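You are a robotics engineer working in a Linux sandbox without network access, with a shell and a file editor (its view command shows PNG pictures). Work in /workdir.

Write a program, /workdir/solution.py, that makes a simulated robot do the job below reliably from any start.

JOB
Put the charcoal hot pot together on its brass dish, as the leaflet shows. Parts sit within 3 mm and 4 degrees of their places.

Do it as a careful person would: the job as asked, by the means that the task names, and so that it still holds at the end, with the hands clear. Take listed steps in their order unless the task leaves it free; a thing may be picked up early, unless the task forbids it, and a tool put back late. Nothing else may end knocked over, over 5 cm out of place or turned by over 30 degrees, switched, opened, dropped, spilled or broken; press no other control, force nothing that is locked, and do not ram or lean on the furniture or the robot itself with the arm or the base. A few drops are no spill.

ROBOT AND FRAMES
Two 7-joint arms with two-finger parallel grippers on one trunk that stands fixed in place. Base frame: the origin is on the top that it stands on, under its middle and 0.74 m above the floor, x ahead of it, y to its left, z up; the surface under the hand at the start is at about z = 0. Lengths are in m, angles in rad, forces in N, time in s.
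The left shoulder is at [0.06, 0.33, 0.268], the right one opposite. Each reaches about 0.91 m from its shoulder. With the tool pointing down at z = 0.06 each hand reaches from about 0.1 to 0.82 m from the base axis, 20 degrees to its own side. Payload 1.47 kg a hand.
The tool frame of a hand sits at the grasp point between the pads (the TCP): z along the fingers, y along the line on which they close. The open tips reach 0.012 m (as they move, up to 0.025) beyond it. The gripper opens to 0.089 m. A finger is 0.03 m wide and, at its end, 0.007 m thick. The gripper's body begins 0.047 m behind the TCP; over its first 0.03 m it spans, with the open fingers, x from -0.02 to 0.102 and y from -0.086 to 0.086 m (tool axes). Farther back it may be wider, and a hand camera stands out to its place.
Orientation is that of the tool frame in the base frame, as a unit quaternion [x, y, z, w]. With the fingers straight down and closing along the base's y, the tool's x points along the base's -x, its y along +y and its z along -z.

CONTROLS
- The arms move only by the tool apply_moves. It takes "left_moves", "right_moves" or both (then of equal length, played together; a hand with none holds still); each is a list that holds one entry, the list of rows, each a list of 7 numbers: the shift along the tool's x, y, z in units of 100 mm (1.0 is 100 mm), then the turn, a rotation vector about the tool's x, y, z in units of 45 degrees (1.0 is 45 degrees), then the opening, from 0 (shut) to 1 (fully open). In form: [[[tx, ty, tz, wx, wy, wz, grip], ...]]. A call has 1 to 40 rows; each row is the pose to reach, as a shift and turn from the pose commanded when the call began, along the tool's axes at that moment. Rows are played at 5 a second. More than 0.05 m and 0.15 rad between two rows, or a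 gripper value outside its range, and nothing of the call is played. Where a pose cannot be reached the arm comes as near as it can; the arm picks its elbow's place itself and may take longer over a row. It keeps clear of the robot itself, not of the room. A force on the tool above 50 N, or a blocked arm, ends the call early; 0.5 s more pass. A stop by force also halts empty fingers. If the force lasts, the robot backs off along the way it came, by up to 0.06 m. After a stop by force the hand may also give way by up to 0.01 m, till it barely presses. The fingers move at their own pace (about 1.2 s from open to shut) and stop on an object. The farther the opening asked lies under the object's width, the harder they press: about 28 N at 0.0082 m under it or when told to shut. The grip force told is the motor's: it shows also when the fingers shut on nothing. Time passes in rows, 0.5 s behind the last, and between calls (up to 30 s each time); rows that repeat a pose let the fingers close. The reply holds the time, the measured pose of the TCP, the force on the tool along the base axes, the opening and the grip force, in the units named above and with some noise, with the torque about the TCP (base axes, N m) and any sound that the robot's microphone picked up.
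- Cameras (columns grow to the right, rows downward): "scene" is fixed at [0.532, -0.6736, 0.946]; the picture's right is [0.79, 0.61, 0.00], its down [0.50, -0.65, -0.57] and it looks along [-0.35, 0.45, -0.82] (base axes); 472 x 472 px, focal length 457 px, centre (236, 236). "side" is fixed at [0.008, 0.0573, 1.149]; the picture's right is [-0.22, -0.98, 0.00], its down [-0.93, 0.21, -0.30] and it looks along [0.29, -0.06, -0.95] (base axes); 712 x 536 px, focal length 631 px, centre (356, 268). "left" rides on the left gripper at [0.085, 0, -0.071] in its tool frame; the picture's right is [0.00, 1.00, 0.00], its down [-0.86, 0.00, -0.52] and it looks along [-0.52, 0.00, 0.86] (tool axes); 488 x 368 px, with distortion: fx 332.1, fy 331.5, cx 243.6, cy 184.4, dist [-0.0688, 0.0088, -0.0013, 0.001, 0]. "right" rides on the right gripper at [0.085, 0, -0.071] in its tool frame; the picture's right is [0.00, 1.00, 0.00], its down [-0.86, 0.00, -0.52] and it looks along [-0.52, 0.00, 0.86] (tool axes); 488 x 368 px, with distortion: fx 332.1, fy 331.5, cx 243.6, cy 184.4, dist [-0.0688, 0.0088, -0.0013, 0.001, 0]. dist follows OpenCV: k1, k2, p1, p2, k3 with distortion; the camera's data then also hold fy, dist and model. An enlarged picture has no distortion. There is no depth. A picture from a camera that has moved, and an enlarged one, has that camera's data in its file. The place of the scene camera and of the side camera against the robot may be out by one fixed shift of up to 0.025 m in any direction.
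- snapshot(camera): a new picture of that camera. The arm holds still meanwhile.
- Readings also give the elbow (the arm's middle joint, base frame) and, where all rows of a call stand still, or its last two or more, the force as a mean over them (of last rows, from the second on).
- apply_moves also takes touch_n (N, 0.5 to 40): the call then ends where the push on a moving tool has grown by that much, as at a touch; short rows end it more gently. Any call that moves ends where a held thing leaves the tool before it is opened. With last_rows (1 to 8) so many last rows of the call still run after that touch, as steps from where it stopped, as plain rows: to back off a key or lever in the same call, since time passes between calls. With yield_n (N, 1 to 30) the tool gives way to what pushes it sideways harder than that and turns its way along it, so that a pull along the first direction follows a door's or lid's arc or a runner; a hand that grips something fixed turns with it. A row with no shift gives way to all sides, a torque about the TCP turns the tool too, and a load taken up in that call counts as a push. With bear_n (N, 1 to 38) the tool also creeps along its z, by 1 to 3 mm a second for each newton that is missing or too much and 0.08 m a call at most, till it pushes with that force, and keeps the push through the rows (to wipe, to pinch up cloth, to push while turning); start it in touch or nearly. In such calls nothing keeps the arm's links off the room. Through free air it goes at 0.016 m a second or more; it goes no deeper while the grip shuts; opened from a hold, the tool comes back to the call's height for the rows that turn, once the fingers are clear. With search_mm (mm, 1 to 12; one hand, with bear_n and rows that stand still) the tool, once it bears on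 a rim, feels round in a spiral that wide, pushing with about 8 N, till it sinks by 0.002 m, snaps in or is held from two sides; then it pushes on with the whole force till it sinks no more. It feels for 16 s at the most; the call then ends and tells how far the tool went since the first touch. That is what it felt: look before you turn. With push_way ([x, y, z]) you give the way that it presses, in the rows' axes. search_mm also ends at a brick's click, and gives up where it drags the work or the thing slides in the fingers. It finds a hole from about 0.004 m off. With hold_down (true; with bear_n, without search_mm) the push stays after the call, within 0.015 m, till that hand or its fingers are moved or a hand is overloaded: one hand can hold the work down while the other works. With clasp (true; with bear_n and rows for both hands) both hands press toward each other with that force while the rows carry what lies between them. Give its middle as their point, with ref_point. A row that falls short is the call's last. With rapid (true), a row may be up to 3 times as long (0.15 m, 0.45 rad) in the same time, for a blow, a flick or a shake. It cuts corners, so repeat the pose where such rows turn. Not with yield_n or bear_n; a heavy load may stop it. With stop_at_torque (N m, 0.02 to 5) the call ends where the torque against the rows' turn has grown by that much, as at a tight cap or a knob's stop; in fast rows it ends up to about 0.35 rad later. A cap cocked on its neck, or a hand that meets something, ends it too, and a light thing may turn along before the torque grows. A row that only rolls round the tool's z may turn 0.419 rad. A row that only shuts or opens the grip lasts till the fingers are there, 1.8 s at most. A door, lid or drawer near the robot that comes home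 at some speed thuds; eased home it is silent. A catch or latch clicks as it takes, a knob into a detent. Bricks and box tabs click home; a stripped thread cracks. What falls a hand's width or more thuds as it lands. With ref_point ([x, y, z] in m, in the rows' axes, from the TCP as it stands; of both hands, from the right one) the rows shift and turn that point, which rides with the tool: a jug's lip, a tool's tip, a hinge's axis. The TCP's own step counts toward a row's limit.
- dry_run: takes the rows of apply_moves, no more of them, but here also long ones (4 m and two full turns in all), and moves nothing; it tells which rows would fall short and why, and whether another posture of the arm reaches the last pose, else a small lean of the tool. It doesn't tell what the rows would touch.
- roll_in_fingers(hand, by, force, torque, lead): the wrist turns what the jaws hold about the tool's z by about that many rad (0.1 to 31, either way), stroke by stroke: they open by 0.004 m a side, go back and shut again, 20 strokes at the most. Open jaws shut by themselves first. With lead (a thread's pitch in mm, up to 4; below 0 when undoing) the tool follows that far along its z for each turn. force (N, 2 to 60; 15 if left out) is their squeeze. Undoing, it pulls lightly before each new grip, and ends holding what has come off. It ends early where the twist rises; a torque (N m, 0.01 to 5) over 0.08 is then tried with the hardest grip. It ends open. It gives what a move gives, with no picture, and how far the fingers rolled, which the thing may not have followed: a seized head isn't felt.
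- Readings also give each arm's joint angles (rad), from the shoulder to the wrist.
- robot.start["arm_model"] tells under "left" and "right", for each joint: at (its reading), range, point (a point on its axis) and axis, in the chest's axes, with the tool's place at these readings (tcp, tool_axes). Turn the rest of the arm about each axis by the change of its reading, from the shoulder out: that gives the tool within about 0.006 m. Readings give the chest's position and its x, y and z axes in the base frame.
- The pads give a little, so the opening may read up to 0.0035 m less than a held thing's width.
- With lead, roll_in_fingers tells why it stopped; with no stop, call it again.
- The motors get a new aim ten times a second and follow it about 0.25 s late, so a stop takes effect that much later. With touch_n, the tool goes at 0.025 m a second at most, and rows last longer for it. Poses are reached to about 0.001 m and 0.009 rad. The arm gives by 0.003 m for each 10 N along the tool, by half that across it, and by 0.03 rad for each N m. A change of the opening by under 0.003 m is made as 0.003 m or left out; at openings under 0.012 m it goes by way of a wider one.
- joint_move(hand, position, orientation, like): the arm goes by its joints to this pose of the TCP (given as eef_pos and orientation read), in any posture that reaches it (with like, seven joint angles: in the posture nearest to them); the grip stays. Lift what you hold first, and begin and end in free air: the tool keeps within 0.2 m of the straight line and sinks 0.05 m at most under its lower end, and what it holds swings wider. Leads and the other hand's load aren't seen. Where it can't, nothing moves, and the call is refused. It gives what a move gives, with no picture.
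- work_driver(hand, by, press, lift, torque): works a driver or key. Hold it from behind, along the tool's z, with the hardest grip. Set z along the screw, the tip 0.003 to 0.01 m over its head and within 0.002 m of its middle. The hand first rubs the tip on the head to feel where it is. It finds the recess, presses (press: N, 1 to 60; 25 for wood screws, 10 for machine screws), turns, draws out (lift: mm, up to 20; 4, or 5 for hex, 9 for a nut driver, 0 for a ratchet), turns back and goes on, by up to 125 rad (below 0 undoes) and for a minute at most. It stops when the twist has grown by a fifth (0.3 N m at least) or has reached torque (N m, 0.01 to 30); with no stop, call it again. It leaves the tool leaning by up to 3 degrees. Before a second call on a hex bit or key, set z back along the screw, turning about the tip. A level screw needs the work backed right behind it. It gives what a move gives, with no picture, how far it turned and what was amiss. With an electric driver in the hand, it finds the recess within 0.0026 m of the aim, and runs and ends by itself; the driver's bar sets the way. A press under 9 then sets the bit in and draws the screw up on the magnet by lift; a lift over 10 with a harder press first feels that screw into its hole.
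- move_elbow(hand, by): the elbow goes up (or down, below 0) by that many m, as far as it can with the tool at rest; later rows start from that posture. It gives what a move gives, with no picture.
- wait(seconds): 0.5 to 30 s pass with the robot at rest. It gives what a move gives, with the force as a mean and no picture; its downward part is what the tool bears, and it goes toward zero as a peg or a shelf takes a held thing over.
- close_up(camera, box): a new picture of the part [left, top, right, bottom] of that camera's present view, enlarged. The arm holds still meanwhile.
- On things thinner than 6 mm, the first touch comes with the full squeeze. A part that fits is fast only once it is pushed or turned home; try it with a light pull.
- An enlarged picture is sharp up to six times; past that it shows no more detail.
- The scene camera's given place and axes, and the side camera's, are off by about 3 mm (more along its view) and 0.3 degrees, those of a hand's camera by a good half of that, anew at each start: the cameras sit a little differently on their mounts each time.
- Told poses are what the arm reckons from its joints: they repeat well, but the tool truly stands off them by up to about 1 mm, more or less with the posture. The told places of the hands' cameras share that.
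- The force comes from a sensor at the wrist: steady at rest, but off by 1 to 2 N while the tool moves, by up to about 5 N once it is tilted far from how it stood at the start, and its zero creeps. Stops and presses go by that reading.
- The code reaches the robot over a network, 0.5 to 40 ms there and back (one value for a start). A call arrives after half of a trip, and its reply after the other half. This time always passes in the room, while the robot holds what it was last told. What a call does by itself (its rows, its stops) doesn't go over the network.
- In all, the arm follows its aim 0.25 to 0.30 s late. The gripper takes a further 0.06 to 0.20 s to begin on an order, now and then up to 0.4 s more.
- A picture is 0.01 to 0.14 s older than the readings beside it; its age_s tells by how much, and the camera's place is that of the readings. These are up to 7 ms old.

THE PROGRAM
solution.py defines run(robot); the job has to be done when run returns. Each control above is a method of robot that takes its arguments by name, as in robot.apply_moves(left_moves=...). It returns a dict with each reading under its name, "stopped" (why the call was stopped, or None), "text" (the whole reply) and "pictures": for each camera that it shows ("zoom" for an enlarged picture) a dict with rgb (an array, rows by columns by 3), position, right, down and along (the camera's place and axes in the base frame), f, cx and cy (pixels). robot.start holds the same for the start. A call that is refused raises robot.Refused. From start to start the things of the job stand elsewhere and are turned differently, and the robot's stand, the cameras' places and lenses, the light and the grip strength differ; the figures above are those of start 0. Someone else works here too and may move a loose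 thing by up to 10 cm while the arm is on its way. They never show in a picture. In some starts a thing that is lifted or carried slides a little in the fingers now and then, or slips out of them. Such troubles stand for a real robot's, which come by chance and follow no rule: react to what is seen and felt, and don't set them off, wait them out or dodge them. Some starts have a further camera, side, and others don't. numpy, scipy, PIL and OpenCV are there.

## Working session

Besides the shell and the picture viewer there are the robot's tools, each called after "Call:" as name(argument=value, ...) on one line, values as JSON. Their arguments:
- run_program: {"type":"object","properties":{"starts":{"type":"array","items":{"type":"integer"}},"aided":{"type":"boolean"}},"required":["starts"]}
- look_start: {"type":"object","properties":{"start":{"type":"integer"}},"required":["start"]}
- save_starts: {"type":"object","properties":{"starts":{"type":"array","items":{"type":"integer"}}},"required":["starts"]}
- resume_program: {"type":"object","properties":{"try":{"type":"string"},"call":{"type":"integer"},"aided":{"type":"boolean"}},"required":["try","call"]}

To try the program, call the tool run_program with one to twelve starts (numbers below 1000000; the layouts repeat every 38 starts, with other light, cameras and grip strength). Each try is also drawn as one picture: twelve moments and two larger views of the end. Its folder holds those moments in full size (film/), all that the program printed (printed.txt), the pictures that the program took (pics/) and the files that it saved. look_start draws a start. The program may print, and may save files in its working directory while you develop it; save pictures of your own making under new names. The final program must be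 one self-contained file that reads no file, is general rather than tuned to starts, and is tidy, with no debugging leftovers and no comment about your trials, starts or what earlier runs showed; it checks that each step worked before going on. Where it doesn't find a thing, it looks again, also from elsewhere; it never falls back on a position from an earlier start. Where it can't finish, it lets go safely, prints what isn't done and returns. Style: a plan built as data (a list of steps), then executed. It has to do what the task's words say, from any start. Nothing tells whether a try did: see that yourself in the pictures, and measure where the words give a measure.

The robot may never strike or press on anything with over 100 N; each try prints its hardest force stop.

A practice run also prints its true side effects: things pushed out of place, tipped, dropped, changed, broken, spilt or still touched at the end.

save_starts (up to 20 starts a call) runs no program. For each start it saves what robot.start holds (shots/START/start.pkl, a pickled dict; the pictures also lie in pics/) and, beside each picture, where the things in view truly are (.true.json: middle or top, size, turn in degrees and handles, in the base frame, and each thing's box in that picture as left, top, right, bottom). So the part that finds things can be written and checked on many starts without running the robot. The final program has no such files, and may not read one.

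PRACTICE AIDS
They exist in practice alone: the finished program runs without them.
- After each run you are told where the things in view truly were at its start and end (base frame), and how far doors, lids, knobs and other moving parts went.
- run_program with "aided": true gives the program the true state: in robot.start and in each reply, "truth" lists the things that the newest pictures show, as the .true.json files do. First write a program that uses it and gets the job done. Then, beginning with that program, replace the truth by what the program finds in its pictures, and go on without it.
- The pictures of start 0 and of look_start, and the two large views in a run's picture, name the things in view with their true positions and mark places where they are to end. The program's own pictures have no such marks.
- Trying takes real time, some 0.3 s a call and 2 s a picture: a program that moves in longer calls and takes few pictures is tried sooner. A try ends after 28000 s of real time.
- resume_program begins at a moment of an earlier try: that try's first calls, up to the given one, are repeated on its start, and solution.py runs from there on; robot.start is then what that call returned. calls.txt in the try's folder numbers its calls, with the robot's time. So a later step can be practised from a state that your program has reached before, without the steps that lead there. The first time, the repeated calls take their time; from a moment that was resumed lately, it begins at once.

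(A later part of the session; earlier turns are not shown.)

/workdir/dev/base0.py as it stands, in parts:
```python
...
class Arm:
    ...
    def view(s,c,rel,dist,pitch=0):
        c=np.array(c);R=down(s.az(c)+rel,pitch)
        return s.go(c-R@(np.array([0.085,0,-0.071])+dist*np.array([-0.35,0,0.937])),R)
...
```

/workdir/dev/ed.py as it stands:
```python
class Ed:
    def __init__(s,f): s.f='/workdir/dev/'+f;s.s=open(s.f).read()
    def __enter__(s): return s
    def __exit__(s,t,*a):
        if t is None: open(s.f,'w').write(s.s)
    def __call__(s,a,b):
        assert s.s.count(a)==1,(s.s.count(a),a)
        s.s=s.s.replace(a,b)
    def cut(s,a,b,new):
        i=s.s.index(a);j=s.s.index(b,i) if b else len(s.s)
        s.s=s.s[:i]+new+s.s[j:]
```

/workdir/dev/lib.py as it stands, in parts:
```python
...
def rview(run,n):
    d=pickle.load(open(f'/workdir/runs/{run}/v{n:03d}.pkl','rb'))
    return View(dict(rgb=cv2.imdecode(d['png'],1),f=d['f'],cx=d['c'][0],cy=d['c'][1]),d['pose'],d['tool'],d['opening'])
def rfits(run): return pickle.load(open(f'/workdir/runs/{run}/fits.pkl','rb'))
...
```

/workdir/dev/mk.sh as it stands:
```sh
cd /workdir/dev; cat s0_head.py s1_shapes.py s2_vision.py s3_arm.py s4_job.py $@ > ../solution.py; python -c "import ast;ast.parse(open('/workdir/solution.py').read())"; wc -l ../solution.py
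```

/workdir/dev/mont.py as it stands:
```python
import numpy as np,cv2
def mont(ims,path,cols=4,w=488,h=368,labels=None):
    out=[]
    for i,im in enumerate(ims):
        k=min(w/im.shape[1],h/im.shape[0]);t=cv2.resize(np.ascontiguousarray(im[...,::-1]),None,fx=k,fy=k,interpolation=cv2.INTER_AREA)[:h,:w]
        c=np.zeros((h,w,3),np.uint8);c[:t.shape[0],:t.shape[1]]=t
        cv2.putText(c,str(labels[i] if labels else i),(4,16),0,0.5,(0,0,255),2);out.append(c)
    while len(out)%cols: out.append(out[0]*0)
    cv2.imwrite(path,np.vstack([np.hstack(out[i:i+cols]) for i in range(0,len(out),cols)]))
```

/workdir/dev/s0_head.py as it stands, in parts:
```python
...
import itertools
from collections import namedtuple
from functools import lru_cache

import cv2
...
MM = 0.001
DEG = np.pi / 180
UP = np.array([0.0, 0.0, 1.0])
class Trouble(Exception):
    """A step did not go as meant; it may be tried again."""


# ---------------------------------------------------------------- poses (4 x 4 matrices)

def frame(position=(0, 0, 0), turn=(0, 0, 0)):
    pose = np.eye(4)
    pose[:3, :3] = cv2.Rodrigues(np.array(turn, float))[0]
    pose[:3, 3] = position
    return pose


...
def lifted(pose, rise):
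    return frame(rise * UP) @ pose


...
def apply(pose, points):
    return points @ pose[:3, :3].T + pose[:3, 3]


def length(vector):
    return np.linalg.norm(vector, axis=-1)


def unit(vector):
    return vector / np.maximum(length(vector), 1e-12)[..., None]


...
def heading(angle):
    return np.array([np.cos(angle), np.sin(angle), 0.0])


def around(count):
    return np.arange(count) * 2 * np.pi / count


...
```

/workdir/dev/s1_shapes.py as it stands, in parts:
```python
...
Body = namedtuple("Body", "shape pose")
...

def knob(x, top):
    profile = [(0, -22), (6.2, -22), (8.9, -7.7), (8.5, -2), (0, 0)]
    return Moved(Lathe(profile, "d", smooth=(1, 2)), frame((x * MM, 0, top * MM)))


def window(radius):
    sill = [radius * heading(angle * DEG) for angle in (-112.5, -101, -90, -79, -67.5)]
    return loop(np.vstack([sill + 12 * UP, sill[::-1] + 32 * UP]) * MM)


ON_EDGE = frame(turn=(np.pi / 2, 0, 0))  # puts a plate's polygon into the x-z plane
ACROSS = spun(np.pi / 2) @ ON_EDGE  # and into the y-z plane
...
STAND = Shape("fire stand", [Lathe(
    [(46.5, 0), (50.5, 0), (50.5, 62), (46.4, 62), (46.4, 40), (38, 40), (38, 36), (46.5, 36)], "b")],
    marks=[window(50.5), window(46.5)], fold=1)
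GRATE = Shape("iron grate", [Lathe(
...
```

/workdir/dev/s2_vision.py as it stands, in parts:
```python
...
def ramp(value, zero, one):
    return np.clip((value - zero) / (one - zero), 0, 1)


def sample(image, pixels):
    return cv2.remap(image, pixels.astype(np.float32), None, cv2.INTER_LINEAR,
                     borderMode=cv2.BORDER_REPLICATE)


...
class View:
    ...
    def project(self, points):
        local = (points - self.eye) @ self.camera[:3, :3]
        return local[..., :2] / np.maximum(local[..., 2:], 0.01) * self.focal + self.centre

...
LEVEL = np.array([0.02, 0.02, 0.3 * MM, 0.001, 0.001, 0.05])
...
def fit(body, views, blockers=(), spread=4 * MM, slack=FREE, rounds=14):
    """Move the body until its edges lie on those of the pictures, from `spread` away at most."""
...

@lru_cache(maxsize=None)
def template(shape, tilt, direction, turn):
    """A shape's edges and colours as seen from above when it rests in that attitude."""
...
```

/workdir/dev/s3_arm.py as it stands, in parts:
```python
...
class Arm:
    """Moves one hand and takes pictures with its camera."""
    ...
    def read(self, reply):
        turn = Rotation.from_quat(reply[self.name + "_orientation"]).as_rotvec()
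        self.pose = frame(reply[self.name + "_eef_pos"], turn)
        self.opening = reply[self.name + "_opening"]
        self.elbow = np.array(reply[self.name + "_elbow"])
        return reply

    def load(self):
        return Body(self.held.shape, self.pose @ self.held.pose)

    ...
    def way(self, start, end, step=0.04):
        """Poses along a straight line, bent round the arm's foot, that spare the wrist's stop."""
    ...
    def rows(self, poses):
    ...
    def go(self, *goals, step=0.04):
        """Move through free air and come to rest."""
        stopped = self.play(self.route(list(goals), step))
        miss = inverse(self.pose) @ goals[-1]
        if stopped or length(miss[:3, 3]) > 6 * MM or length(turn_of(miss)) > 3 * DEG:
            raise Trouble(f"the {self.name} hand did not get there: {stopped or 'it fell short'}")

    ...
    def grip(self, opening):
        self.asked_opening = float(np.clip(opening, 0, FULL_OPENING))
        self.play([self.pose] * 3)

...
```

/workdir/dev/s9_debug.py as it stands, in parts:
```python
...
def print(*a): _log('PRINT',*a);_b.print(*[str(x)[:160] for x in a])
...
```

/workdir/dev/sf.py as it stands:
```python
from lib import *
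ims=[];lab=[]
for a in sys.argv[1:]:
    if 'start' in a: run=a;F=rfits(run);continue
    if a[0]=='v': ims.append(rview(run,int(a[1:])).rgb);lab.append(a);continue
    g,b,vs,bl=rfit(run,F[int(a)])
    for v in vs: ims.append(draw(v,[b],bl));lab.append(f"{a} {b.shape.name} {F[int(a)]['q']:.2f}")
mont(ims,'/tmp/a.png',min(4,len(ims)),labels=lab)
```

```bash
cd /workdir; f=$(ls shots/3/*true.json shots/3/pics/*true.json 2>/dev/null| head -1); python -c "
import json;d=json.load(open('$f'));print(json.dumps(d)[:900])"; cd runs; n=$(grep -n "STEP fit the ring lid" 010_start2/log.txt | head -1 | cut -d: -f1); sed -n "$((n+10)),$((n+62))p" 010_start2/log.txt | cut -c1-170
```

```text
{"time_s": 0.0, "things": [{"name": "brass dish", "centre": [0.428, -0.203, 0.01], "size": [0.168, 0.168, 0.019], "yaw": 98.0, "tilt": 0, "foot_top_z": [0.0, 0.019], "box": [-7, 38, 91, 183]}, {"name": "ash pan", "centre": [0.213, 0.086, 0.023], "size": [0.071, 0.071, 0.026], "yaw": -178.0, "tilt": 0, "foot_top_z": [0.01, 0.036]}, {"name": "brass fire stand", "centre": [0.171, 0.222, 0.037], "size": [0.101, 0.101, 0.062], "yaw": -100.0, "tilt": 8, "foot_top_z": [-0.001, 0.076]}, {"name": "iron grate", "centre": [0.194, -0.36, 0.023], "size": [0.09, 0.09, 0.03], "yaw": 165.0, "tilt": 11, "foot_top_z": [-0.002, 0.048]}, {"name": "charcoal briquette", "centre": [0.336, 0.006, 0.03], "size": [0.041, 0.047, 0.04], "yaw": 88.0, "tilt": 0, "foot_top_z": [0.01, 0.05], "box": [164, 0, 215, 59]}, {"name": "copper hot pot", "centre": [0.394, 0.238, 0.07], "size": [0.215, 0.17, 0.12], "yaw": 113.0, 
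 554.5 c279   sweep ring lid [(0.24, [575.0, -615.0, 27.0], 168), (0.22, [578.0, -616.0, 35.0], 158), (0.22, [578.0, -610.0, 37.0], 150)]
 572.2 c283    fit#105 ring lid ['r97', 'r98'] q 0.54 (0.54/0.85) n 857 moved [-0.2 -0.2  0. ] [-0.1 -0.  -0.2] 1.9s
 572.2 c283  located ring lid [ 573.8 -613.2    5.9] tilt 3.9 yaw -7.5 [ 575.3 -613.2   27.1]
 572.2 c284  grasp right pitch 0 [ 0.54 -0.54  0.06 -1.16  0.    0.07] [ 0.22  0.56  0.17 -1.13 -0.    0.  ]
 579.2 c286    fit#106 ring lid ['r99'] q 0.63 (0.63/0.91) n 348 moved [-0.2  0.6  0.5] [-0.  0.  0.] 0.6s
 582.0 c287   grip right 0.032 0.032
 584.5 c288   feel False left [ 0.3 -0.2  0.4] F [0.4, -0.6, -0.2] None
 586.3 c289   grip right 0 0.0173
 587.6 c291    fit#107 ring lid ['r100'] q 0.70 (0.70/0.87) n 242 moved [-0.9  0.3  0. ] [-0.3  0.2  0.6] 1.2s
 595.8 c295    fit#108 ring lid ['l101'] q 0.70 (0.70/0.96) n 442 moved [-0.7 -1.1 -6.3] [-3.   2.3  0.5] 1.1s
 595.8 c295    fit#109 copper pot ['l101'] q 0.62 (0.62/0.63) n 350 moved [ 0.  -0.1 -0. ] [ 0. -0. -0.] 0.7s
 595.8 c295    fit#110 ring lid ['r102'] q 0.67 (0.67/0.87) n 263 moved [-0.3 -0.6 -5.3] [-3.   1.8  0.8] 1.0s
 595.8 c295    fit#111 copper pot ['r102'] q 0.69 (0.69/0.53) n 169 moved [0.6 0.4 0.1] [-0.  -0.   0.6] 0.8s
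 595.8 c295   relate ring lid [ 3.1 -0.8 63.2] tilt 4.0 yaw -179.5
 601.0 c298    fit#112 ring lid ['l103'] q 0.62 (0.62/0.97) n 497 moved [-0.  -0.6 -0.3] [0.  0.  0.4] 1.4s
 601.0 c298    fit#113 copper pot ['l103'] q 0.63 (0.63/0.69) n 366 moved [ 0.  -0.1 -0. ] [ 0. -0. -0.] 0.8s
 601.0 c298    fit#114 ring lid ['r104'] q 0.66 (0.66/0.84) n 263 moved [0.7 0.  0.6] [-0.2 -0.5  0.6] 1.3s
 601.0 c298    fit#115 copper pot ['r104'] q 0.71 (0.71/0.70) n 186 moved [0.8 0.1 0. ] [-0.  -0.   0.5] 1.0s
 601.0 c298   relate ring lid [-0.4  0.2 70.8] tilt 0.4 yaw -180.0
 609.5 c300   feel False left [-0.   0.3 -0. ] F [0.1, -0.4, -1.9] None
 609.5 c302    fit#116 ring lid ['l105'] q 0.63 (0.63/0.97) n 336 moved [-0.   0.6 -0.5] [0.  0.1 0.4] 1.2s
 609.5 c302    fit#117 copper pot ['l105'] q 0.57 (0.57/0.76) n 350 moved [-0.   0.1  0. ] [0.  0.  0.1] 0.9s
 609.5 c302    fit#118 ring lid ['r106'] q 0.61 (0.61/0.84) n 201 moved [ 0.3  0.3 -0.1] [-0.2 -0.3  0.5] 1.1s
 609.5 c302    fit#119 copper pot ['r106'] q 0.61 (0.61/0.75) n 177 moved [0.3 0.6 0.2] [-0.  -0.   0.7] 0.8s
 609.5 c302   relate ring lid [ 0.4  0.  15.4] tilt 0.1 yaw 180.0
 617.4 c304   feel True left [-0.1 -0.5 -4.2] F [-0.5, -0.7, -1.6] stopped in row 10 (right hand): the force on the tool change
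 619.0 c305   grip right 0.0245 0.0248
 620.9 c306   feel False left [-0.5  0.  -0.5] F [0.0, -0.2, 0.1] None
 624.0 c308   grip right 0.089 0.0887
 628.0 c311    fit#120 ring lid ['l107'] q 0.61 (0.61/0.95) n 328 moved [0.4 0.7 0.4] [ 0.3 -0.2  0.3] 1.1s
 628.0 c311    fit#121 copper pot ['l107'] q 0.55 (0.55/0.86) n 239 moved [-0.1  0.1  0. ] [0.  0.  0.1] 0.8s
 628.0 c311    fit#122 ring lid ['r108'] q 0.60 (0.60/0.66) n 344 moved [ 1.7  0.9 -0.5] [ 0.1 -0.2 -0.2] 1.2s
 628.0 c311    fit#123 copper pot ['r108'] q 0.54 (0.54/0.80) n 259 moved [ 1.6  0.2 -0.1] [-0.  -0.   0.1] 0.8s
 628.0 c311   relate ring lid [-0.6 -0.   0. ] tilt 0.1 yaw 179.9
 628.0 c311 STEP fit the chimney pipe
 628.0 c312    fit#124 ring lid ['l109'] q 0.60 (0.60/0.96) n 328 moved [0.4 0.5 0.1] [ 0. -0.  0.] 0.6s
 641.3 c317    fit#125 chimney pipe ['l110', 'l111'] q 0.27 (0.27/0.45) n 386 moved [ 0.2 -0.5 -6.7] [-0.1  6.9 -0.5] 0.9s
 647.6 c321   sweep chimney pipe [(0.18, [434.0, 436.0, 30.0], 2), (0.17, [435.0, 566.0, 25.0], 4), (0.12, [438.0, 504.0, 35.0], 4)]
 647.6 c321   sweep chimney pipe [(0.36, [434.0, 487.0, 36.0], 106), (0.31, [542.0, 438.0, 30.0], 66), (0.28, [435.0, 506.0, 35.0], 103)]
 655.1 c325    fit#126 chimney pipe ['l114', 'l115'] q 0.27 (0.27/0.52) n 444 moved [ -3.8  -0.5 -12.3] [-0.1 -2.9 -0.4] 0.9s
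 655.1 c325    fit#127 chimney pipe ['l114', 'l115'] q 0.23 (0.23/0.51) n 390 moved [ -3.4  -0.5 -10.1] [ 0.2 -2.1  1.1] 0.9s
 655.1 c325    fit#128 chimney pipe ['l114', 'l115'] q 0.20 (0.20/0.54) n 485 moved [2.5 2.  2.8] [-0.9 -3.7 -2.1] 1.0s
 663.1 c329    fit#129 chimney pipe ['l116', 'l117'] q 0.21 (0.26/0.26) n 394 moved [ 0.  -5.1  2.9] [ 0.8 -0.3 -0.6] 0.9s
 670.9 c333   sweep chimney pipe [(0.18, [433.0, 449.0, 29.0], 4), (0.14, [596.0, 530.0, 110.0], 3), (0.12, [399.0, 587.0, 216.0], 5)]
 670.9 c333   sweep chimney pipe [(0.27, [398.0, 573.0, 215.0], 87), (0.27, [437.0, 451.0, 35.0], 92), (0.23, [401.0, 588.0, 196.0], 88)]
 683.2 c337    fit#130 chimney pipe ['l120', 'l121'] q 0.07 (0.22/0.04) n 401 moved [-10.8  -1.3 -15.8] [-0.   2.9  0.9] 0.8s
 690.2 c341    fit#131 chimney pipe ['l122', 'l123'] q 0.12 (0.12/0.46) n 439 moved [-1.1 -5.7  4.3] [1.5 0.2 0.6] 0.7s
 713.5 c357   sweep chimney pipe [(0.51, [481.0, -17.0, 37.0], 0), (0.27, [482.0, -25.0, 27.0], 6), (0.23, [444.0, 426.0, 28.0], 4)]
 713.5 c357   sweep chimney pipe [(0.56, [433.0, 442.0, 37.0], 100), (0.38, [430.0, 428.0, 37.0], 108), (0.35, [436.0, 426.0, 30.0], 115)]
 729.0 c363    fit#132 chimney pipe ['l130', 'l131'] q 0.30 (0.30/0.45) n 383 moved [ 0.  -0.4 -6.1] [-0.1  6.  -0.3] 0.9s
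 729.0 c363    fit#133 chimney pipe ['l130', 'l131'] q 0.28 (0.28/0.39) n 483 moved [ -1.8  -0.8 -12.7] [-0.7  6.2 -2. ] 0.9s
 729.0 c363    fit#134 chimney pipe ['l130', 'l131'] q 0.18 (0.18/0.45) n 482 moved [-1.4  5.4  0.5] [-1.1 -1.7 -2.9] 0.9s
 729.0 c363    fit#135 chimney pipe ['l130', 'l131'] q 0.11 (0.11/0.40) n 441 moved [-0.7  0.8 -8.2] [5.7 0.4 2.8] 0.9s
```

```bash
cd /workdir/runs; n=$(grep -n "STEP fit the ring lid" 010_start2/log.txt | head -1 | cut -d: -f1); sed -n "$((n+63)),$((n+88))p" 010_start2/log.txt | cut -c1-170; cd ../dev; python sf.py 010_start2 v107 v108 v135 v136 v137 v138 v139 v134
```

```text
 739.7 c367    fit#136 chimney pipe ['l132', 'l133'] q 0.71 (0.71/0.88) n 339 moved [-0.7  0.3 -1.3] [ 0.1 -0.4  0. ] 0.8s
 739.7 c367    fit#137 chimney pipe ['l132', 'l133'] q 0.71 (0.71/0.88) n 339 moved [-1.4 -5.2 -5.1] [-11.9   1.   -0. ] 0.8s
 739.7 c367    fit#138 chimney pipe ['l132', 'l133'] q 0.35 (0.35/0.83) n 582 moved [-1.4 -0.3  0.5] [-0.7 -0.6  0. ] 1.1s
 739.7 c367    fit#139 chimney pipe ['l132', 'l133'] q 0.26 (0.26/0.76) n 569 moved [-1.5  4.  -1.9] [14.2  1.1 -0.2] 1.1s
 739.7 c367  located chimney pipe [480.5 -17.2  10.1] tilt 0.3 yaw 0.0 [480.5 -17.1  36.1]
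 739.7 c368  grasp left pitch 0 [ 0.55 -0.69  0.06 -2.28 -0.   -0.  ] [ 0.54 -1.15  0.21  0.24 -0.    0.  ]
 754.7 c371    fit#140 chimney pipe ['l134'] q 0.72 (0.72/0.98) n 165 moved [1.2 0.  0. ] [ 0.   0.1 -0. ] 0.3s
 756.5 c372   grip left 0.078 0.078
 759.1 c373   feel False left [0.  0.3 0. ] F [-0.7, 0.1, 0.0] None
 761.1 c374   grip left 0 0.0527
 762.4 c376    fit#141 chimney pipe ['l135'] q 0.75 (0.75/0.97) n 157 moved [-0.2 -0.5 -0.3] [ 1.1  0.3 -0. ] 0.6s
 770.5 c380    fit#142 chimney pipe ['r136'] q 0.57 (0.57/0.69) n 180 moved [ 1.3  1.7 -1.8] [-1.4  0.5 -0. ] 0.7s
 770.5 c380    fit#143 ring lid ['r136'] q 0.60 (0.60/0.66) n 345 moved [ 1.4  0.4 -0.4] [-0.  -0.  -0.3] 0.6s
 770.5 c380    fit#144 chimney pipe ['l137'] q 0.61 (0.61/0.56) n 157 moved [ 0.1 -0.1  0.6] [-0.2  0.  -0. ] 0.7s
 770.5 c380    fit#145 ring lid ['l137'] q 0.68 (0.68/0.92) n 272 moved [-0.4  0.1  0.4] [-0.   0.  -0.2] 0.7s
 770.5 c380   relate chimney pipe [-0.1 -0.1 21.6] tilt 0.7 yaw -121.1
 777.8 c382   feel True left [ 0.1 -0.  -3.6] F [-0.8, 0.1, -0.3] stopped in row 14 (left hand): the force on the tool changed
 779.4 c383   grip left 0.0602 0.0605
 781.3 c384   feel False left [ 0.5  0.3 -0.2] F [-0.5, 0.1, 0.1] None
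 784.2 c386   grip left 0.089 0.0887
 791.1 c390    fit#146 chimney pipe ['l138'] q 0.51 (0.51/0.91) n 149 moved [-1.4 -1.6  0.3] [ 0.9 -0.2  0. ] 0.4s
 791.1 c390    fit#147 ring lid ['l138'] q 0.34 (0.34/0.92) n 312 moved [-1.2 -4.4  0. ] [-0.  -0.   0.3] 0.6s
 791.1 c390    fit#148 chimney pipe ['r139'] q 0.56 (0.56/0.73) n 149 moved [-0.5 -0.2 -1.1] [-1.6 -0.2 -0. ] 0.5s
 791.1 c390    fit#149 ring lid ['r139'] q 0.36 (0.36/0.73) n 346 moved [-0.6  1.   0.2] [-0.  -0.  -0.6] 0.6s
 791.1 c390 PRINT fit the chimney pipe: the chimney pipe is not over its seat
 791.1 c391    fit#150 ring lid ['l140'] q 0.32 (0.32/0.93) n 312 moved [-1.1 -4.4  0. ] [-0.   0.   0.2] 0.6s
```

View /tmp/a.png

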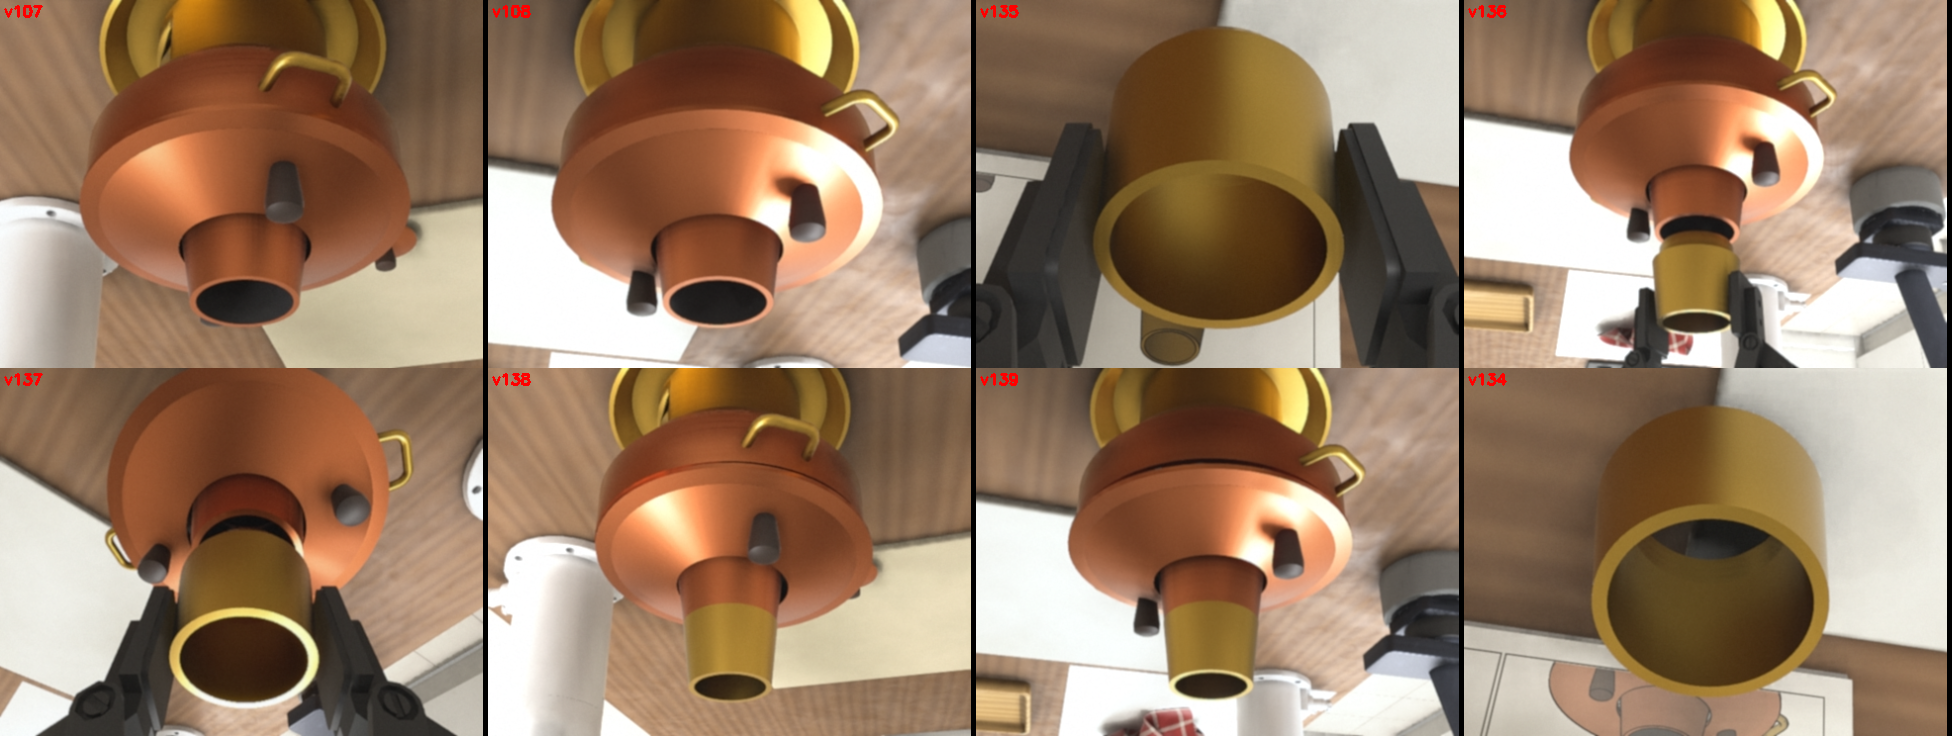

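```bash
cd /workdir/dev; cat > x1.py <<'EOF'

def run(robot):
    a=Arm(robot,'left');a.asked_opening=0
    def T():
        r=robot.snapshot(camera='right');t=r['truth'];t=t['things'] if isinstance(t,dict) else t
        return [(x['name'][-4:],x['centre'],x['tilt']) for x in t if x['name'][-3:] in('lid','pot','ipe')]
    print(a.pose[:3,3],T())
    goal=lifted(a.pose,-0.026)
    r=a.read(robot.apply_moves(**a.rows(a.way(a.pose,goal,2*MM)),touch_n=5))
    print(r['stopped'],r['left_ft_force'],a.pose[:3,3],[l for l in r['text'].split('\n') if 'sound' in l],T())
    a.grip(0.06);print(T())
    a.go(lifted(a.pose,0.07));print(T())
EOF
sh mk.sh x1.py
```

```text
1378 ../solution.py
```

Call:
resume_program(try="010_start2", call=381, aided=true)

```text
start 2: the program crashed; ended at 774 s after 0 calls; force stops 0; side effects: hp pipe is still touched; picture: runs/013_start2/film.png
truly, at the start (base frame, m): brass dish middle [0.278, -0.162, 0.01], turned 5.0 degrees; ash pan middle [0.173, 0.042, 0.018], turned -136.0 degrees; brass fire stand middle [0.183, 0.203, 0.038], turned -68.0 degrees; iron grate middle [0.234, -0.387, 0.025], turned -14.0 degrees; charcoal briquette middle [0.333, 0.034, 0.03], turned 61.0 degrees; copper hot pot middle [0.5, 0.232, 0.07], turned 176.0 degrees; broth divider middle [0.183, -0.551, 0.026], turned 55.0 degrees; copper ring lid middle [0.527, -0.585, 0.031], turned 172.0 degrees; chimney pipe middle [0.481, -0.017, 0.036], turned 10.0 degrees; damper cap middle [0.34, -0.384, 0.027], turned -12.0 degrees; white board middle [0.363, 0.14, 0.005], turned -90.0 degrees; hot pot leaflet middle [0.638, -0.17, 0.133], turned -90.0 degrees; cream board middle [0.36, -0.524, 0.005], turned -89.0 degrees
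truly, at the end (base frame, m): brass dish middle [0.278, -0.162, 0.01], turned 5.0 degrees; ash pan middle [0.278, -0.161, 0.018], turned -136.0 degrees; brass fire stand middle [0.278, -0.162, 0.036], turned -122.0 degrees; iron grate middle [0.278, -0.162, 0.06], turned 26.0 degrees; charcoal briquette middle [0.278, -0.162, 0.071], turned -3.0 degrees; copper hot pot middle [0.278, -0.164, 0.117], turned -122.0 degrees; broth divider middle [0.294, -0.174, 0.094], turned -122.0 degrees; copper ring lid middle [0.278, -0.163, 0.141], turned -123.0 degrees; chimney pipe middle [0.278, -0.164, 0.214], turned 127.0 degrees; damper cap middle [0.34, -0.384, 0.027], turned -12.0 degrees; cream board middle [0.36, -0.524, 0.005], turned -89.0 degrees; hot pot leaflet middle [0.638, -0.17, 0.133], turned -90.0 degrees; white board middle [0.363, 0.14, 0.005], turned -90.0 degrees
Traceback (most recent call last):
  File "solution.py", line 1369, in run
    a=Arm(robot,'left');a.asked_opening=0
  File "solution.py", line 726, in __init__
    self.lens = start["pictures"][name]
                ~~~~~~~~~~~~~~~~~^^^^^^
KeyError: 'left'
```

```bash
cd /workdir/dev; sed -i "s/^    a=Arm(robot,'left')/    robot.start['pictures']['left']=robot.snapshot(camera='left')['pictures']['left']\n    a=Arm(robot,'left')/" x1.py; sh mk.sh x1.py
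```

```text
1379 ../solution.py
```

Call:
resume_program(try="010_start2", call=381, aided=true)

```text
start 2: the program ran to its end; ended at 781 s after 8 calls; force stops 0; side effects: none; picture: runs/014_start2/film.png
truly, at the start (base frame, m): brass dish middle [0.278, -0.162, 0.01], turned 5.0 degrees; ash pan middle [0.173, 0.042, 0.018], turned -136.0 degrees; brass fire stand middle [0.183, 0.203, 0.038], turned -68.0 degrees; iron grate middle [0.234, -0.387, 0.025], turned -14.0 degrees; charcoal briquette middle [0.333, 0.034, 0.03], turned 61.0 degrees; copper hot pot middle [0.5, 0.232, 0.07], turned 176.0 degrees; broth divider middle [0.183, -0.551, 0.026], turned 55.0 degrees; copper ring lid middle [0.527, -0.585, 0.031], turned 172.0 degrees; chimney pipe middle [0.481, -0.017, 0.036], turned 10.0 degrees; damper cap middle [0.34, -0.384, 0.027], turned -12.0 degrees; white board middle [0.363, 0.14, 0.005], turned -90.0 degrees; hot pot leaflet middle [0.638, -0.17, 0.133], turned -90.0 degrees; cream board middle [0.36, -0.524, 0.005], turned -89.0 degrees
truly, at the end (base frame, m): brass dish middle [0.278, -0.162, 0.01], turned 5.0 degrees; brass fire stand middle [0.278, -0.162, 0.036], turned -122.0 degrees; iron grate middle [0.278, -0.162, 0.06], turned 26.0 degrees; charcoal briquette middle [0.278, -0.162, 0.071], turned -3.0 degrees; copper hot pot middle [0.279, -0.163, 0.117], turned -122.0 degrees; broth divider middle [0.295, -0.174, 0.094], turned -122.0 degrees; copper ring lid middle [0.28, -0.161, 0.141], turned -121.0 degrees; chimney pipe middle [0.279, -0.164, 0.191], turned 128.0 degrees; damper cap middle [0.34, -0.384, 0.027], turned -12.0 degrees; cream board middle [0.36, -0.524, 0.005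], turned -89.0 degrees; hot pot leaflet middle [0.638, -0.17, 0.133], turned -90.0 degrees; white board middle [0.363, 0.14, 0.005], turned -90.0 degrees
[ 0.2773 -0.1644  0.2377] [(' pot', [0.278, -0.164, 0.117], 0), (' lid', [0.278, -0.163, 0.141], 0), ('pipe', [0.278, -0.164, 0.214], 1)]
stopped in row 14 (left hand): the force on the tool changed by as much as was asked; the commanded pose now lies on the row's line, as far along as the tool got [-0.6, 0.7, 0.5] [ 0.2778 -0.1639  0.2147] [] [(' pot', [0.279, -0.163, 0.117], 0), (' lid', [0.28, -0.163, 0.141], 0), ('pipe', [0.279, -0.164, 0.191], 0)]
[(' pot', [0.279, -0.163, 0.117], 0), (' lid', [0.28, -0.161, 0.141], 0), ('pipe', [0.279, -0.164, 0.191], 0)]
[(' pot', [0.279, -0.163, 0.117], 0), (' lid', [0.28, -0.161, 0.141], 0), ('pipe', [0.279, -0.164, 0.191], 0)]
```

```bash
cd /workdir/runs; for r in 010_start7 010_start2 010_start13; do grep -A1 "STEP fit the iron grate" $r/log.txt | tail -1 | cut -c1-100; done; cd ../dev; cat > x2.py <<'EOF'
from lib import *
import re
ims=[]
for run in ('010_start7','010_start2','010_start13'):
    L=open(f'/workdir/runs/{run}/log.txt').read().split('STEP fit the iron grate')[1]
    n=int(re.search(r"\['[lr](\d+)'",L).group(1))
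    ims+=[cv2.resize(rview(run,k).rgb,None,fx=.75,fy=.75,interpolation=cv2.INTER_AREA) for k in range(n-5,n)]
mont(ims,'/tmp/a.png',5)
EOF
python x2.py
```

```text
 269.3 c133    fit#35 brass dish ['l44'] q 0.80 (0.80/0.98) n 230 moved [ 0.1 -0.2 -0. ] [-0. -0.  0
 276.0 c135    fit#36 brass dish ['l44'] q 0.76 (0.76/0.96) n 230 moved [ 0.4  0.2 -0.3] [ 0. -0.  0
 286.9 c149    fit#40 brass dish ['l52'] q 0.78 (0.78/0.98) n 230 moved [-0.  -0.1 -0.6] [ 0. -0.  0
```

View /tmp/a.png

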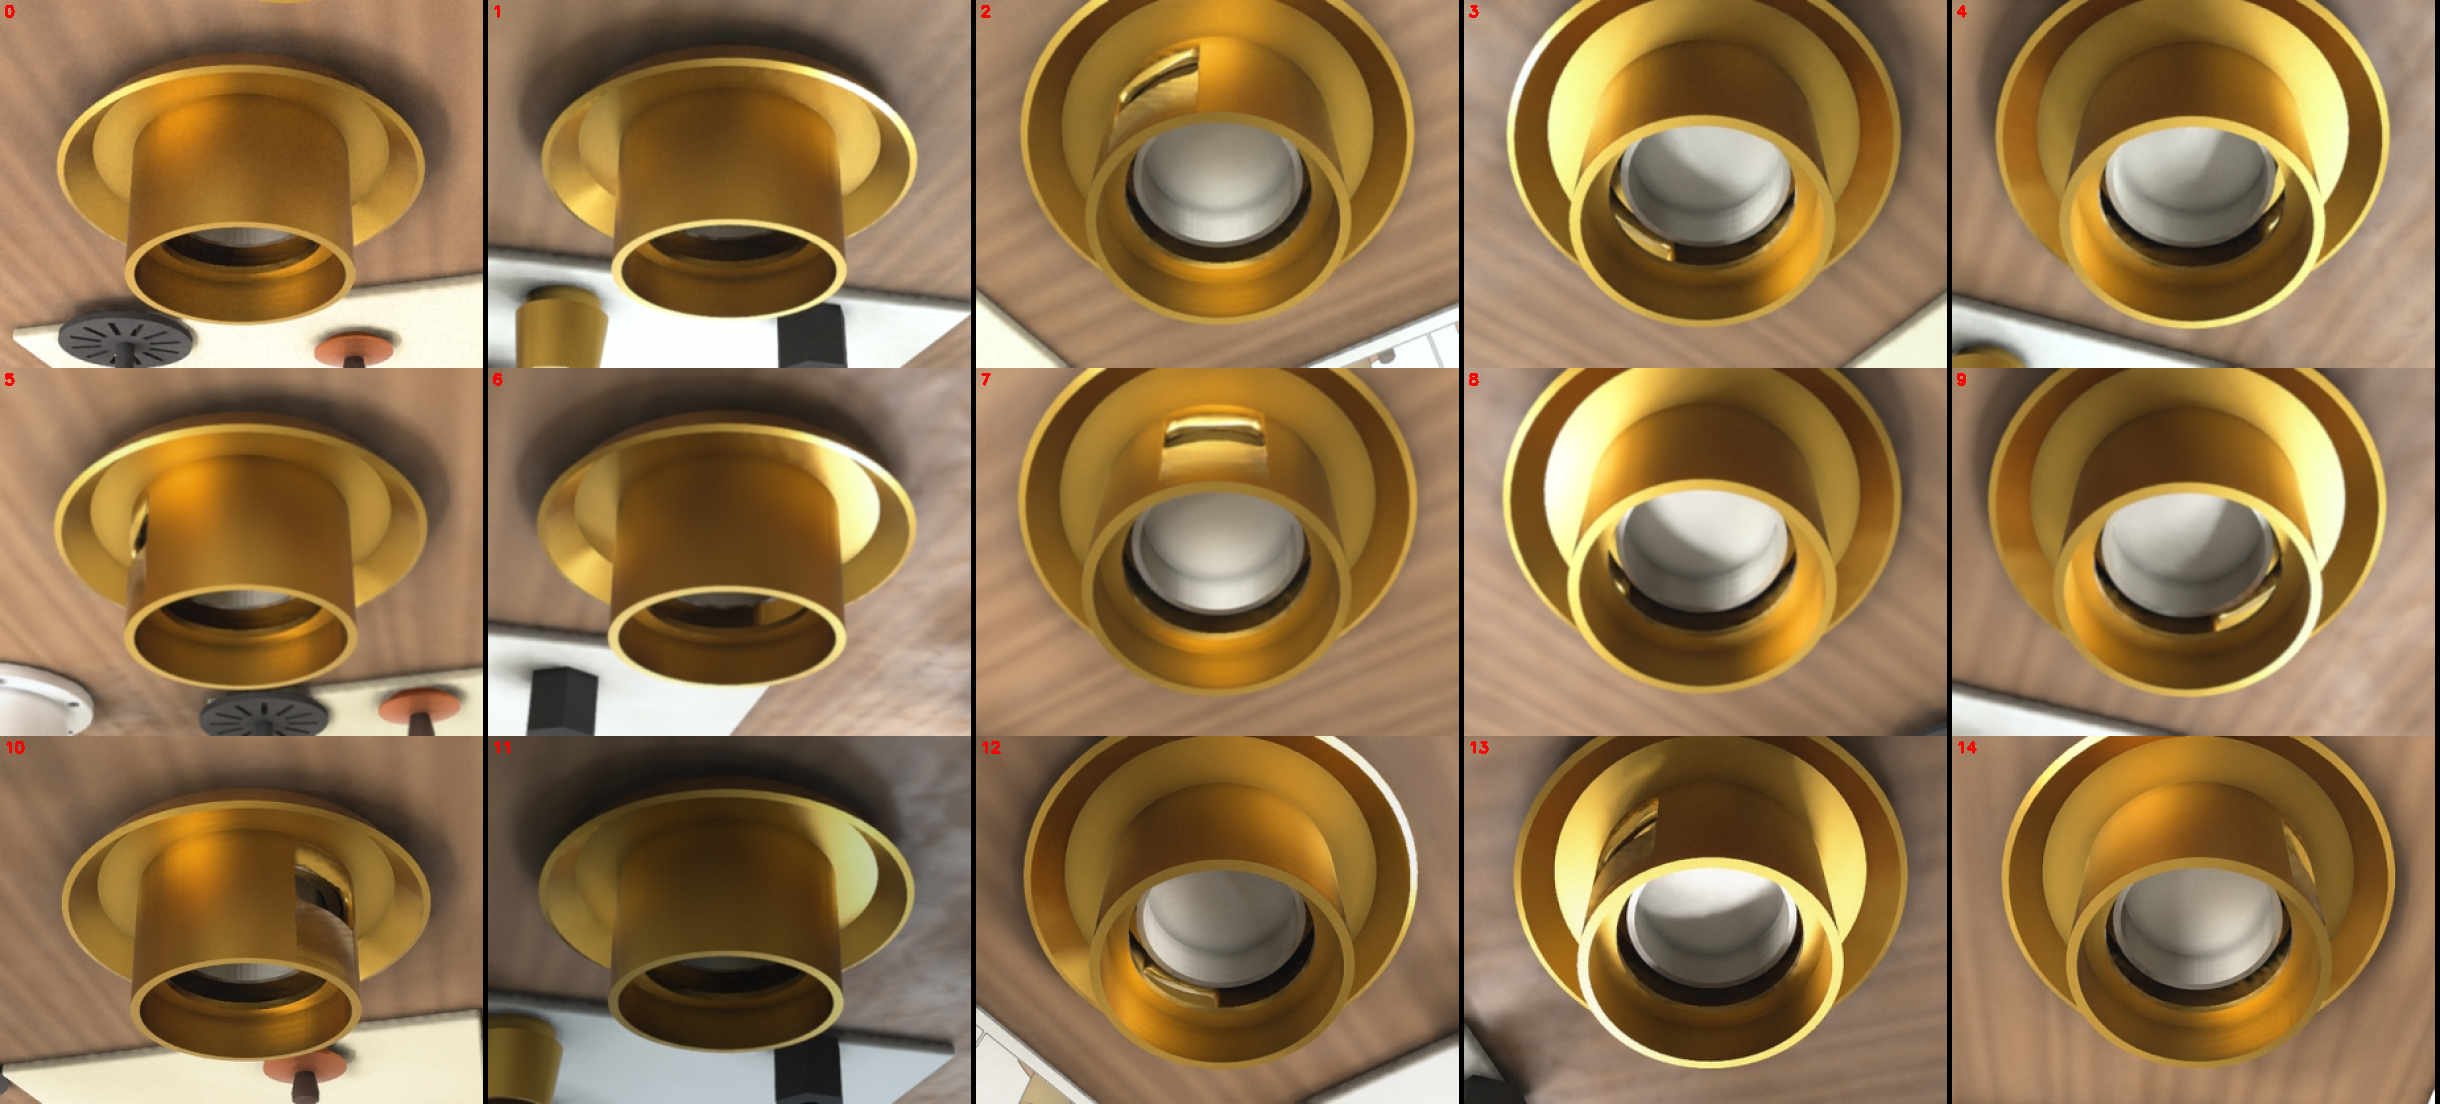

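```bash
cd /workdir/dev; grep -o "fire stand middle[^;]*" ../runs/010_start7/printed.txt | head; cat > x2.py <<'EOF'
from lib import *
import re
def wall(view,stand,radius=50.5*MM):
    a=around(360);z=np.arange(2,61)*MM
    pts=apply(stand.pose,np.stack(np.broadcast_arrays(radius*np.cos(a),radius*np.sin(a),z[:,None]),-1))
    facing=(unit(view.eye-pts[20])*unit((pts[20]-stand.pose[:3,3])*(1,1,0))).sum(1)
    return sample(view.pyramid[0],view.project(pts)),facing
D=[]
for run in sorted(glob.glob('/workdir/runs/010_*')):
    run=run.split('/')[-1]
    L=open(f'/workdir/runs/{run}/log.txt').read().split('STEP fit the iron grate')[1]
    n=int(re.search(r"\['[lr](\d+)'",L).group(1));k=int(re.search(r"fit#(\d+)",L).group(1))
    p=rfits(run)[k]['pose'][:3,3]*(1,1,0)+(0,0,.005)
    D.append((run,Body(STAND,frame(p)),[rview(run,j) for j in range(n-5,n)]))
if __name__=='__main__':
  ims=[]
  for run,st,vs in D:
    rows=[]
    for v in vs:
        b=fit(st,[v],[],1.5*MM,LEVEL);b=Body(STAND,frame(b.pose[:3,3]))
        im,f=wall(v,b);rows.append(np.clip(im**2-5,0,255)*(f>0.05)[None,:,None]);rows.append(np.full((2,360,3),255))
    ims.append(cv2.resize(np.vstack(rows).astype(np.uint8),None,fx=1.5,fy=1.2))
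  mont(ims,'/tmp/a.png',3,labels=[d[0] for d in D])
EOF
python x2.py
```

```text
(no output)
```

View /tmp/a.png

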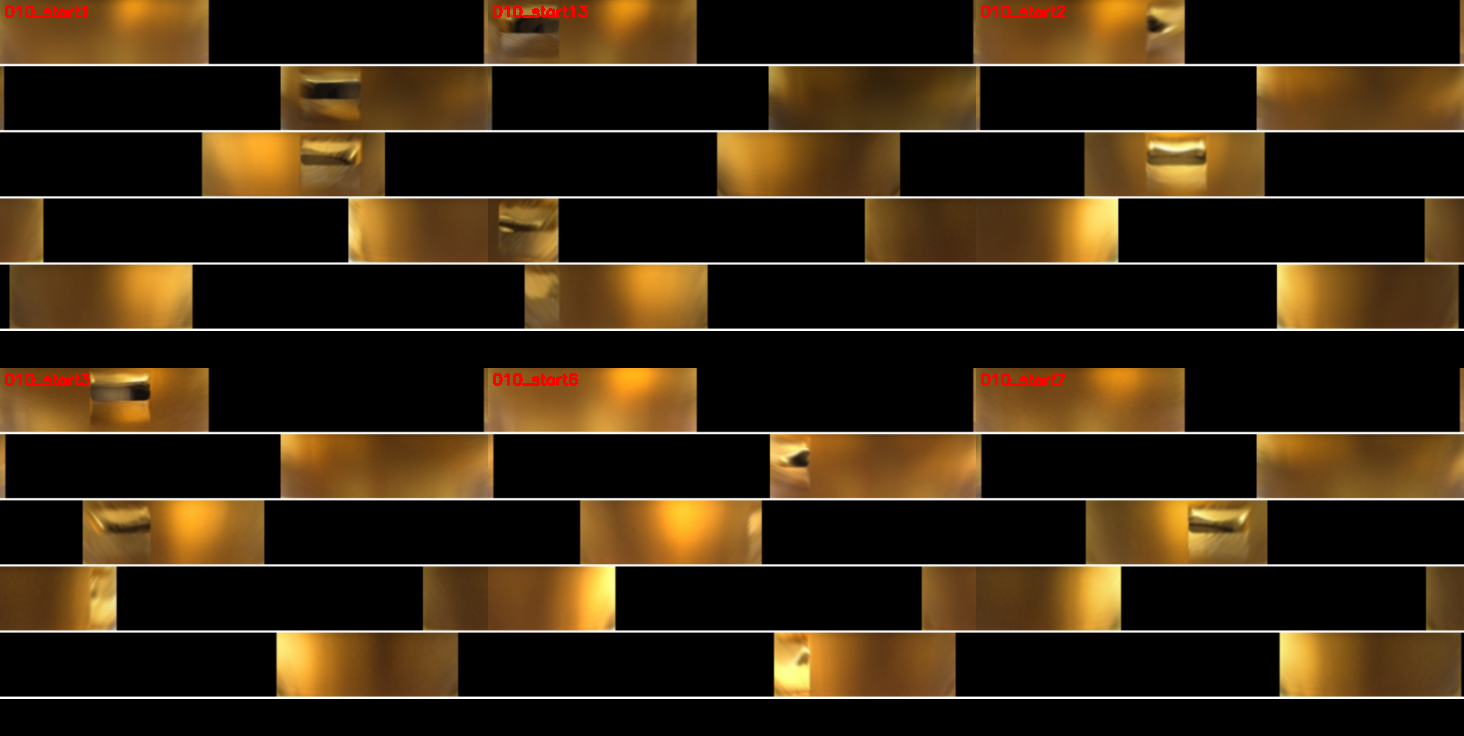

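```bash
cd /workdir/dev; mkdir -p bak010; cp s*.py bak010/; cat > e1.py <<'EOF'
from ed import Ed
with Ed('s0_head.py') as e:
    e('''from collections import namedtuple
''','''from collections import namedtuple
from contextlib import suppress
''')
    e('''it may be tried again."""
''','''it may be tried again."""


class OutOfReach(Trouble):
    """A hand cannot get to where it is wanted."""
''')
with Ed('s1_shapes.py') as e:
    e.cut('def window(radius)','ON_EDGE = ','')
    e('''(46.5, 36)], "b")],
    marks=[window(50.5), window(46.5)], fold=1)''','''(46.5, 36)], "b")])''')
    e('''def knob(x, top)''','''def skyline(points, bodies, margin):
    """The height of the bodies under the points, or less than `margin` beside them."""
    def cells(cloud):
        return tuple(np.clip(cloud[..., k] / (5 * MM) + 250, 0, 499).astype(int) for k in (0, 1))

    heights, width = np.zeros((500, 500), np.float32), 2 * round(margin / (5 * MM)) + 1
    for cloud in map(cloud_of, bodies):
        np.maximum.at(heights, cells(cloud), cloud[:, 2])
    return cv2.dilate(heights, cv2.getStructuringElement(cv2.MORPH_ELLIPSE, (width, width)))[cells(points)]


def knob(x, top)''')
with Ed('s2_vision.py') as e:
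    e('''@lru_cache(maxsize=None)
def template(''','''def window_bearing(stand, views):
    """The side on which the window, 45 degrees wide, breaks the fire stand's smooth wall."""
    outward = np.array([heading(angle) for angle in around(720)])
    wall = STAND.radius * outward + np.arange(8, 40)[:, None, None] * MM * UP
    jambs, clutter, shown = np.zeros((3, 720))
    for view in views:
        points = wall + fit(stand, [view], (), 1.5 * MM, LEVEL).pose[:3, 3]
        facing = ramp((unit(view.eye - points[0]) * outward).sum(1), 0.1, 0.4)
        shades = sample(view.pyramid[0], view.project(points))
        jambs += facing * length(np.roll(shades, 1, 1) - np.roll(shades, -1, 1)).mean(0)
        clutter += facing * length(shades[3:] - shades[:-3]).mean(0)
        shown += facing
    jambs, clutter = jambs / (shown + 0.3), clutter / (shown + 0.3)
    score = (np.roll(jambs, 45) + np.roll(jambs, -45)) * sum(np.roll(clutter, k) for k in range(-45, 46)) ** 2
    return around(720)[score.argmax()]


@lru_cache(maxsize=None)
def template(''')
EOF
python e1.py; cat > x3.py <<'EOF'
from x2 import *
for run,st,vs in D: print(run,[round(window_bearing(st,v)/DEG+90,1) for v in (vs,vs[2:])],[round(window_bearing(st,[v])/DEG+90,1) for v in vs])
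EOF
python x3.py
```

```text
010_start1 [np.float64(333.5), np.float64(333.5)] [np.float64(197.0), np.float64(333.0), np.float64(333.5), np.float64(397.0), np.float64(195.0)]
010_start13 [np.float64(120.0), np.float64(120.0)] [np.float64(119.0), np.float64(332.5), np.float64(305.0), np.float64(120.0), np.float64(119.5)]
010_start2 [np.float64(237.0), np.float64(237.0)] [np.float64(238.5), np.float64(332.0), np.float64(237.0), np.float64(146.0), np.float64(360.0)]
010_start3 [np.float64(178.0), np.float64(178.0)] [np.float64(178.0), np.float64(411.5), np.float64(178.0), np.float64(137.5), np.float64(357.0)]
010_start6 [np.float64(304.5), np.float64(304.5)] [np.float64(195.0), np.float64(304.0), np.float64(239.0), np.float64(135.0), np.float64(304.5)]
010_start7 [np.float64(268.5), np.float64(268.5)] [np.float64(192.0), np.float64(330.5), np.float64(268.5), np.float64(134.5), np.float64(362.5)]
```

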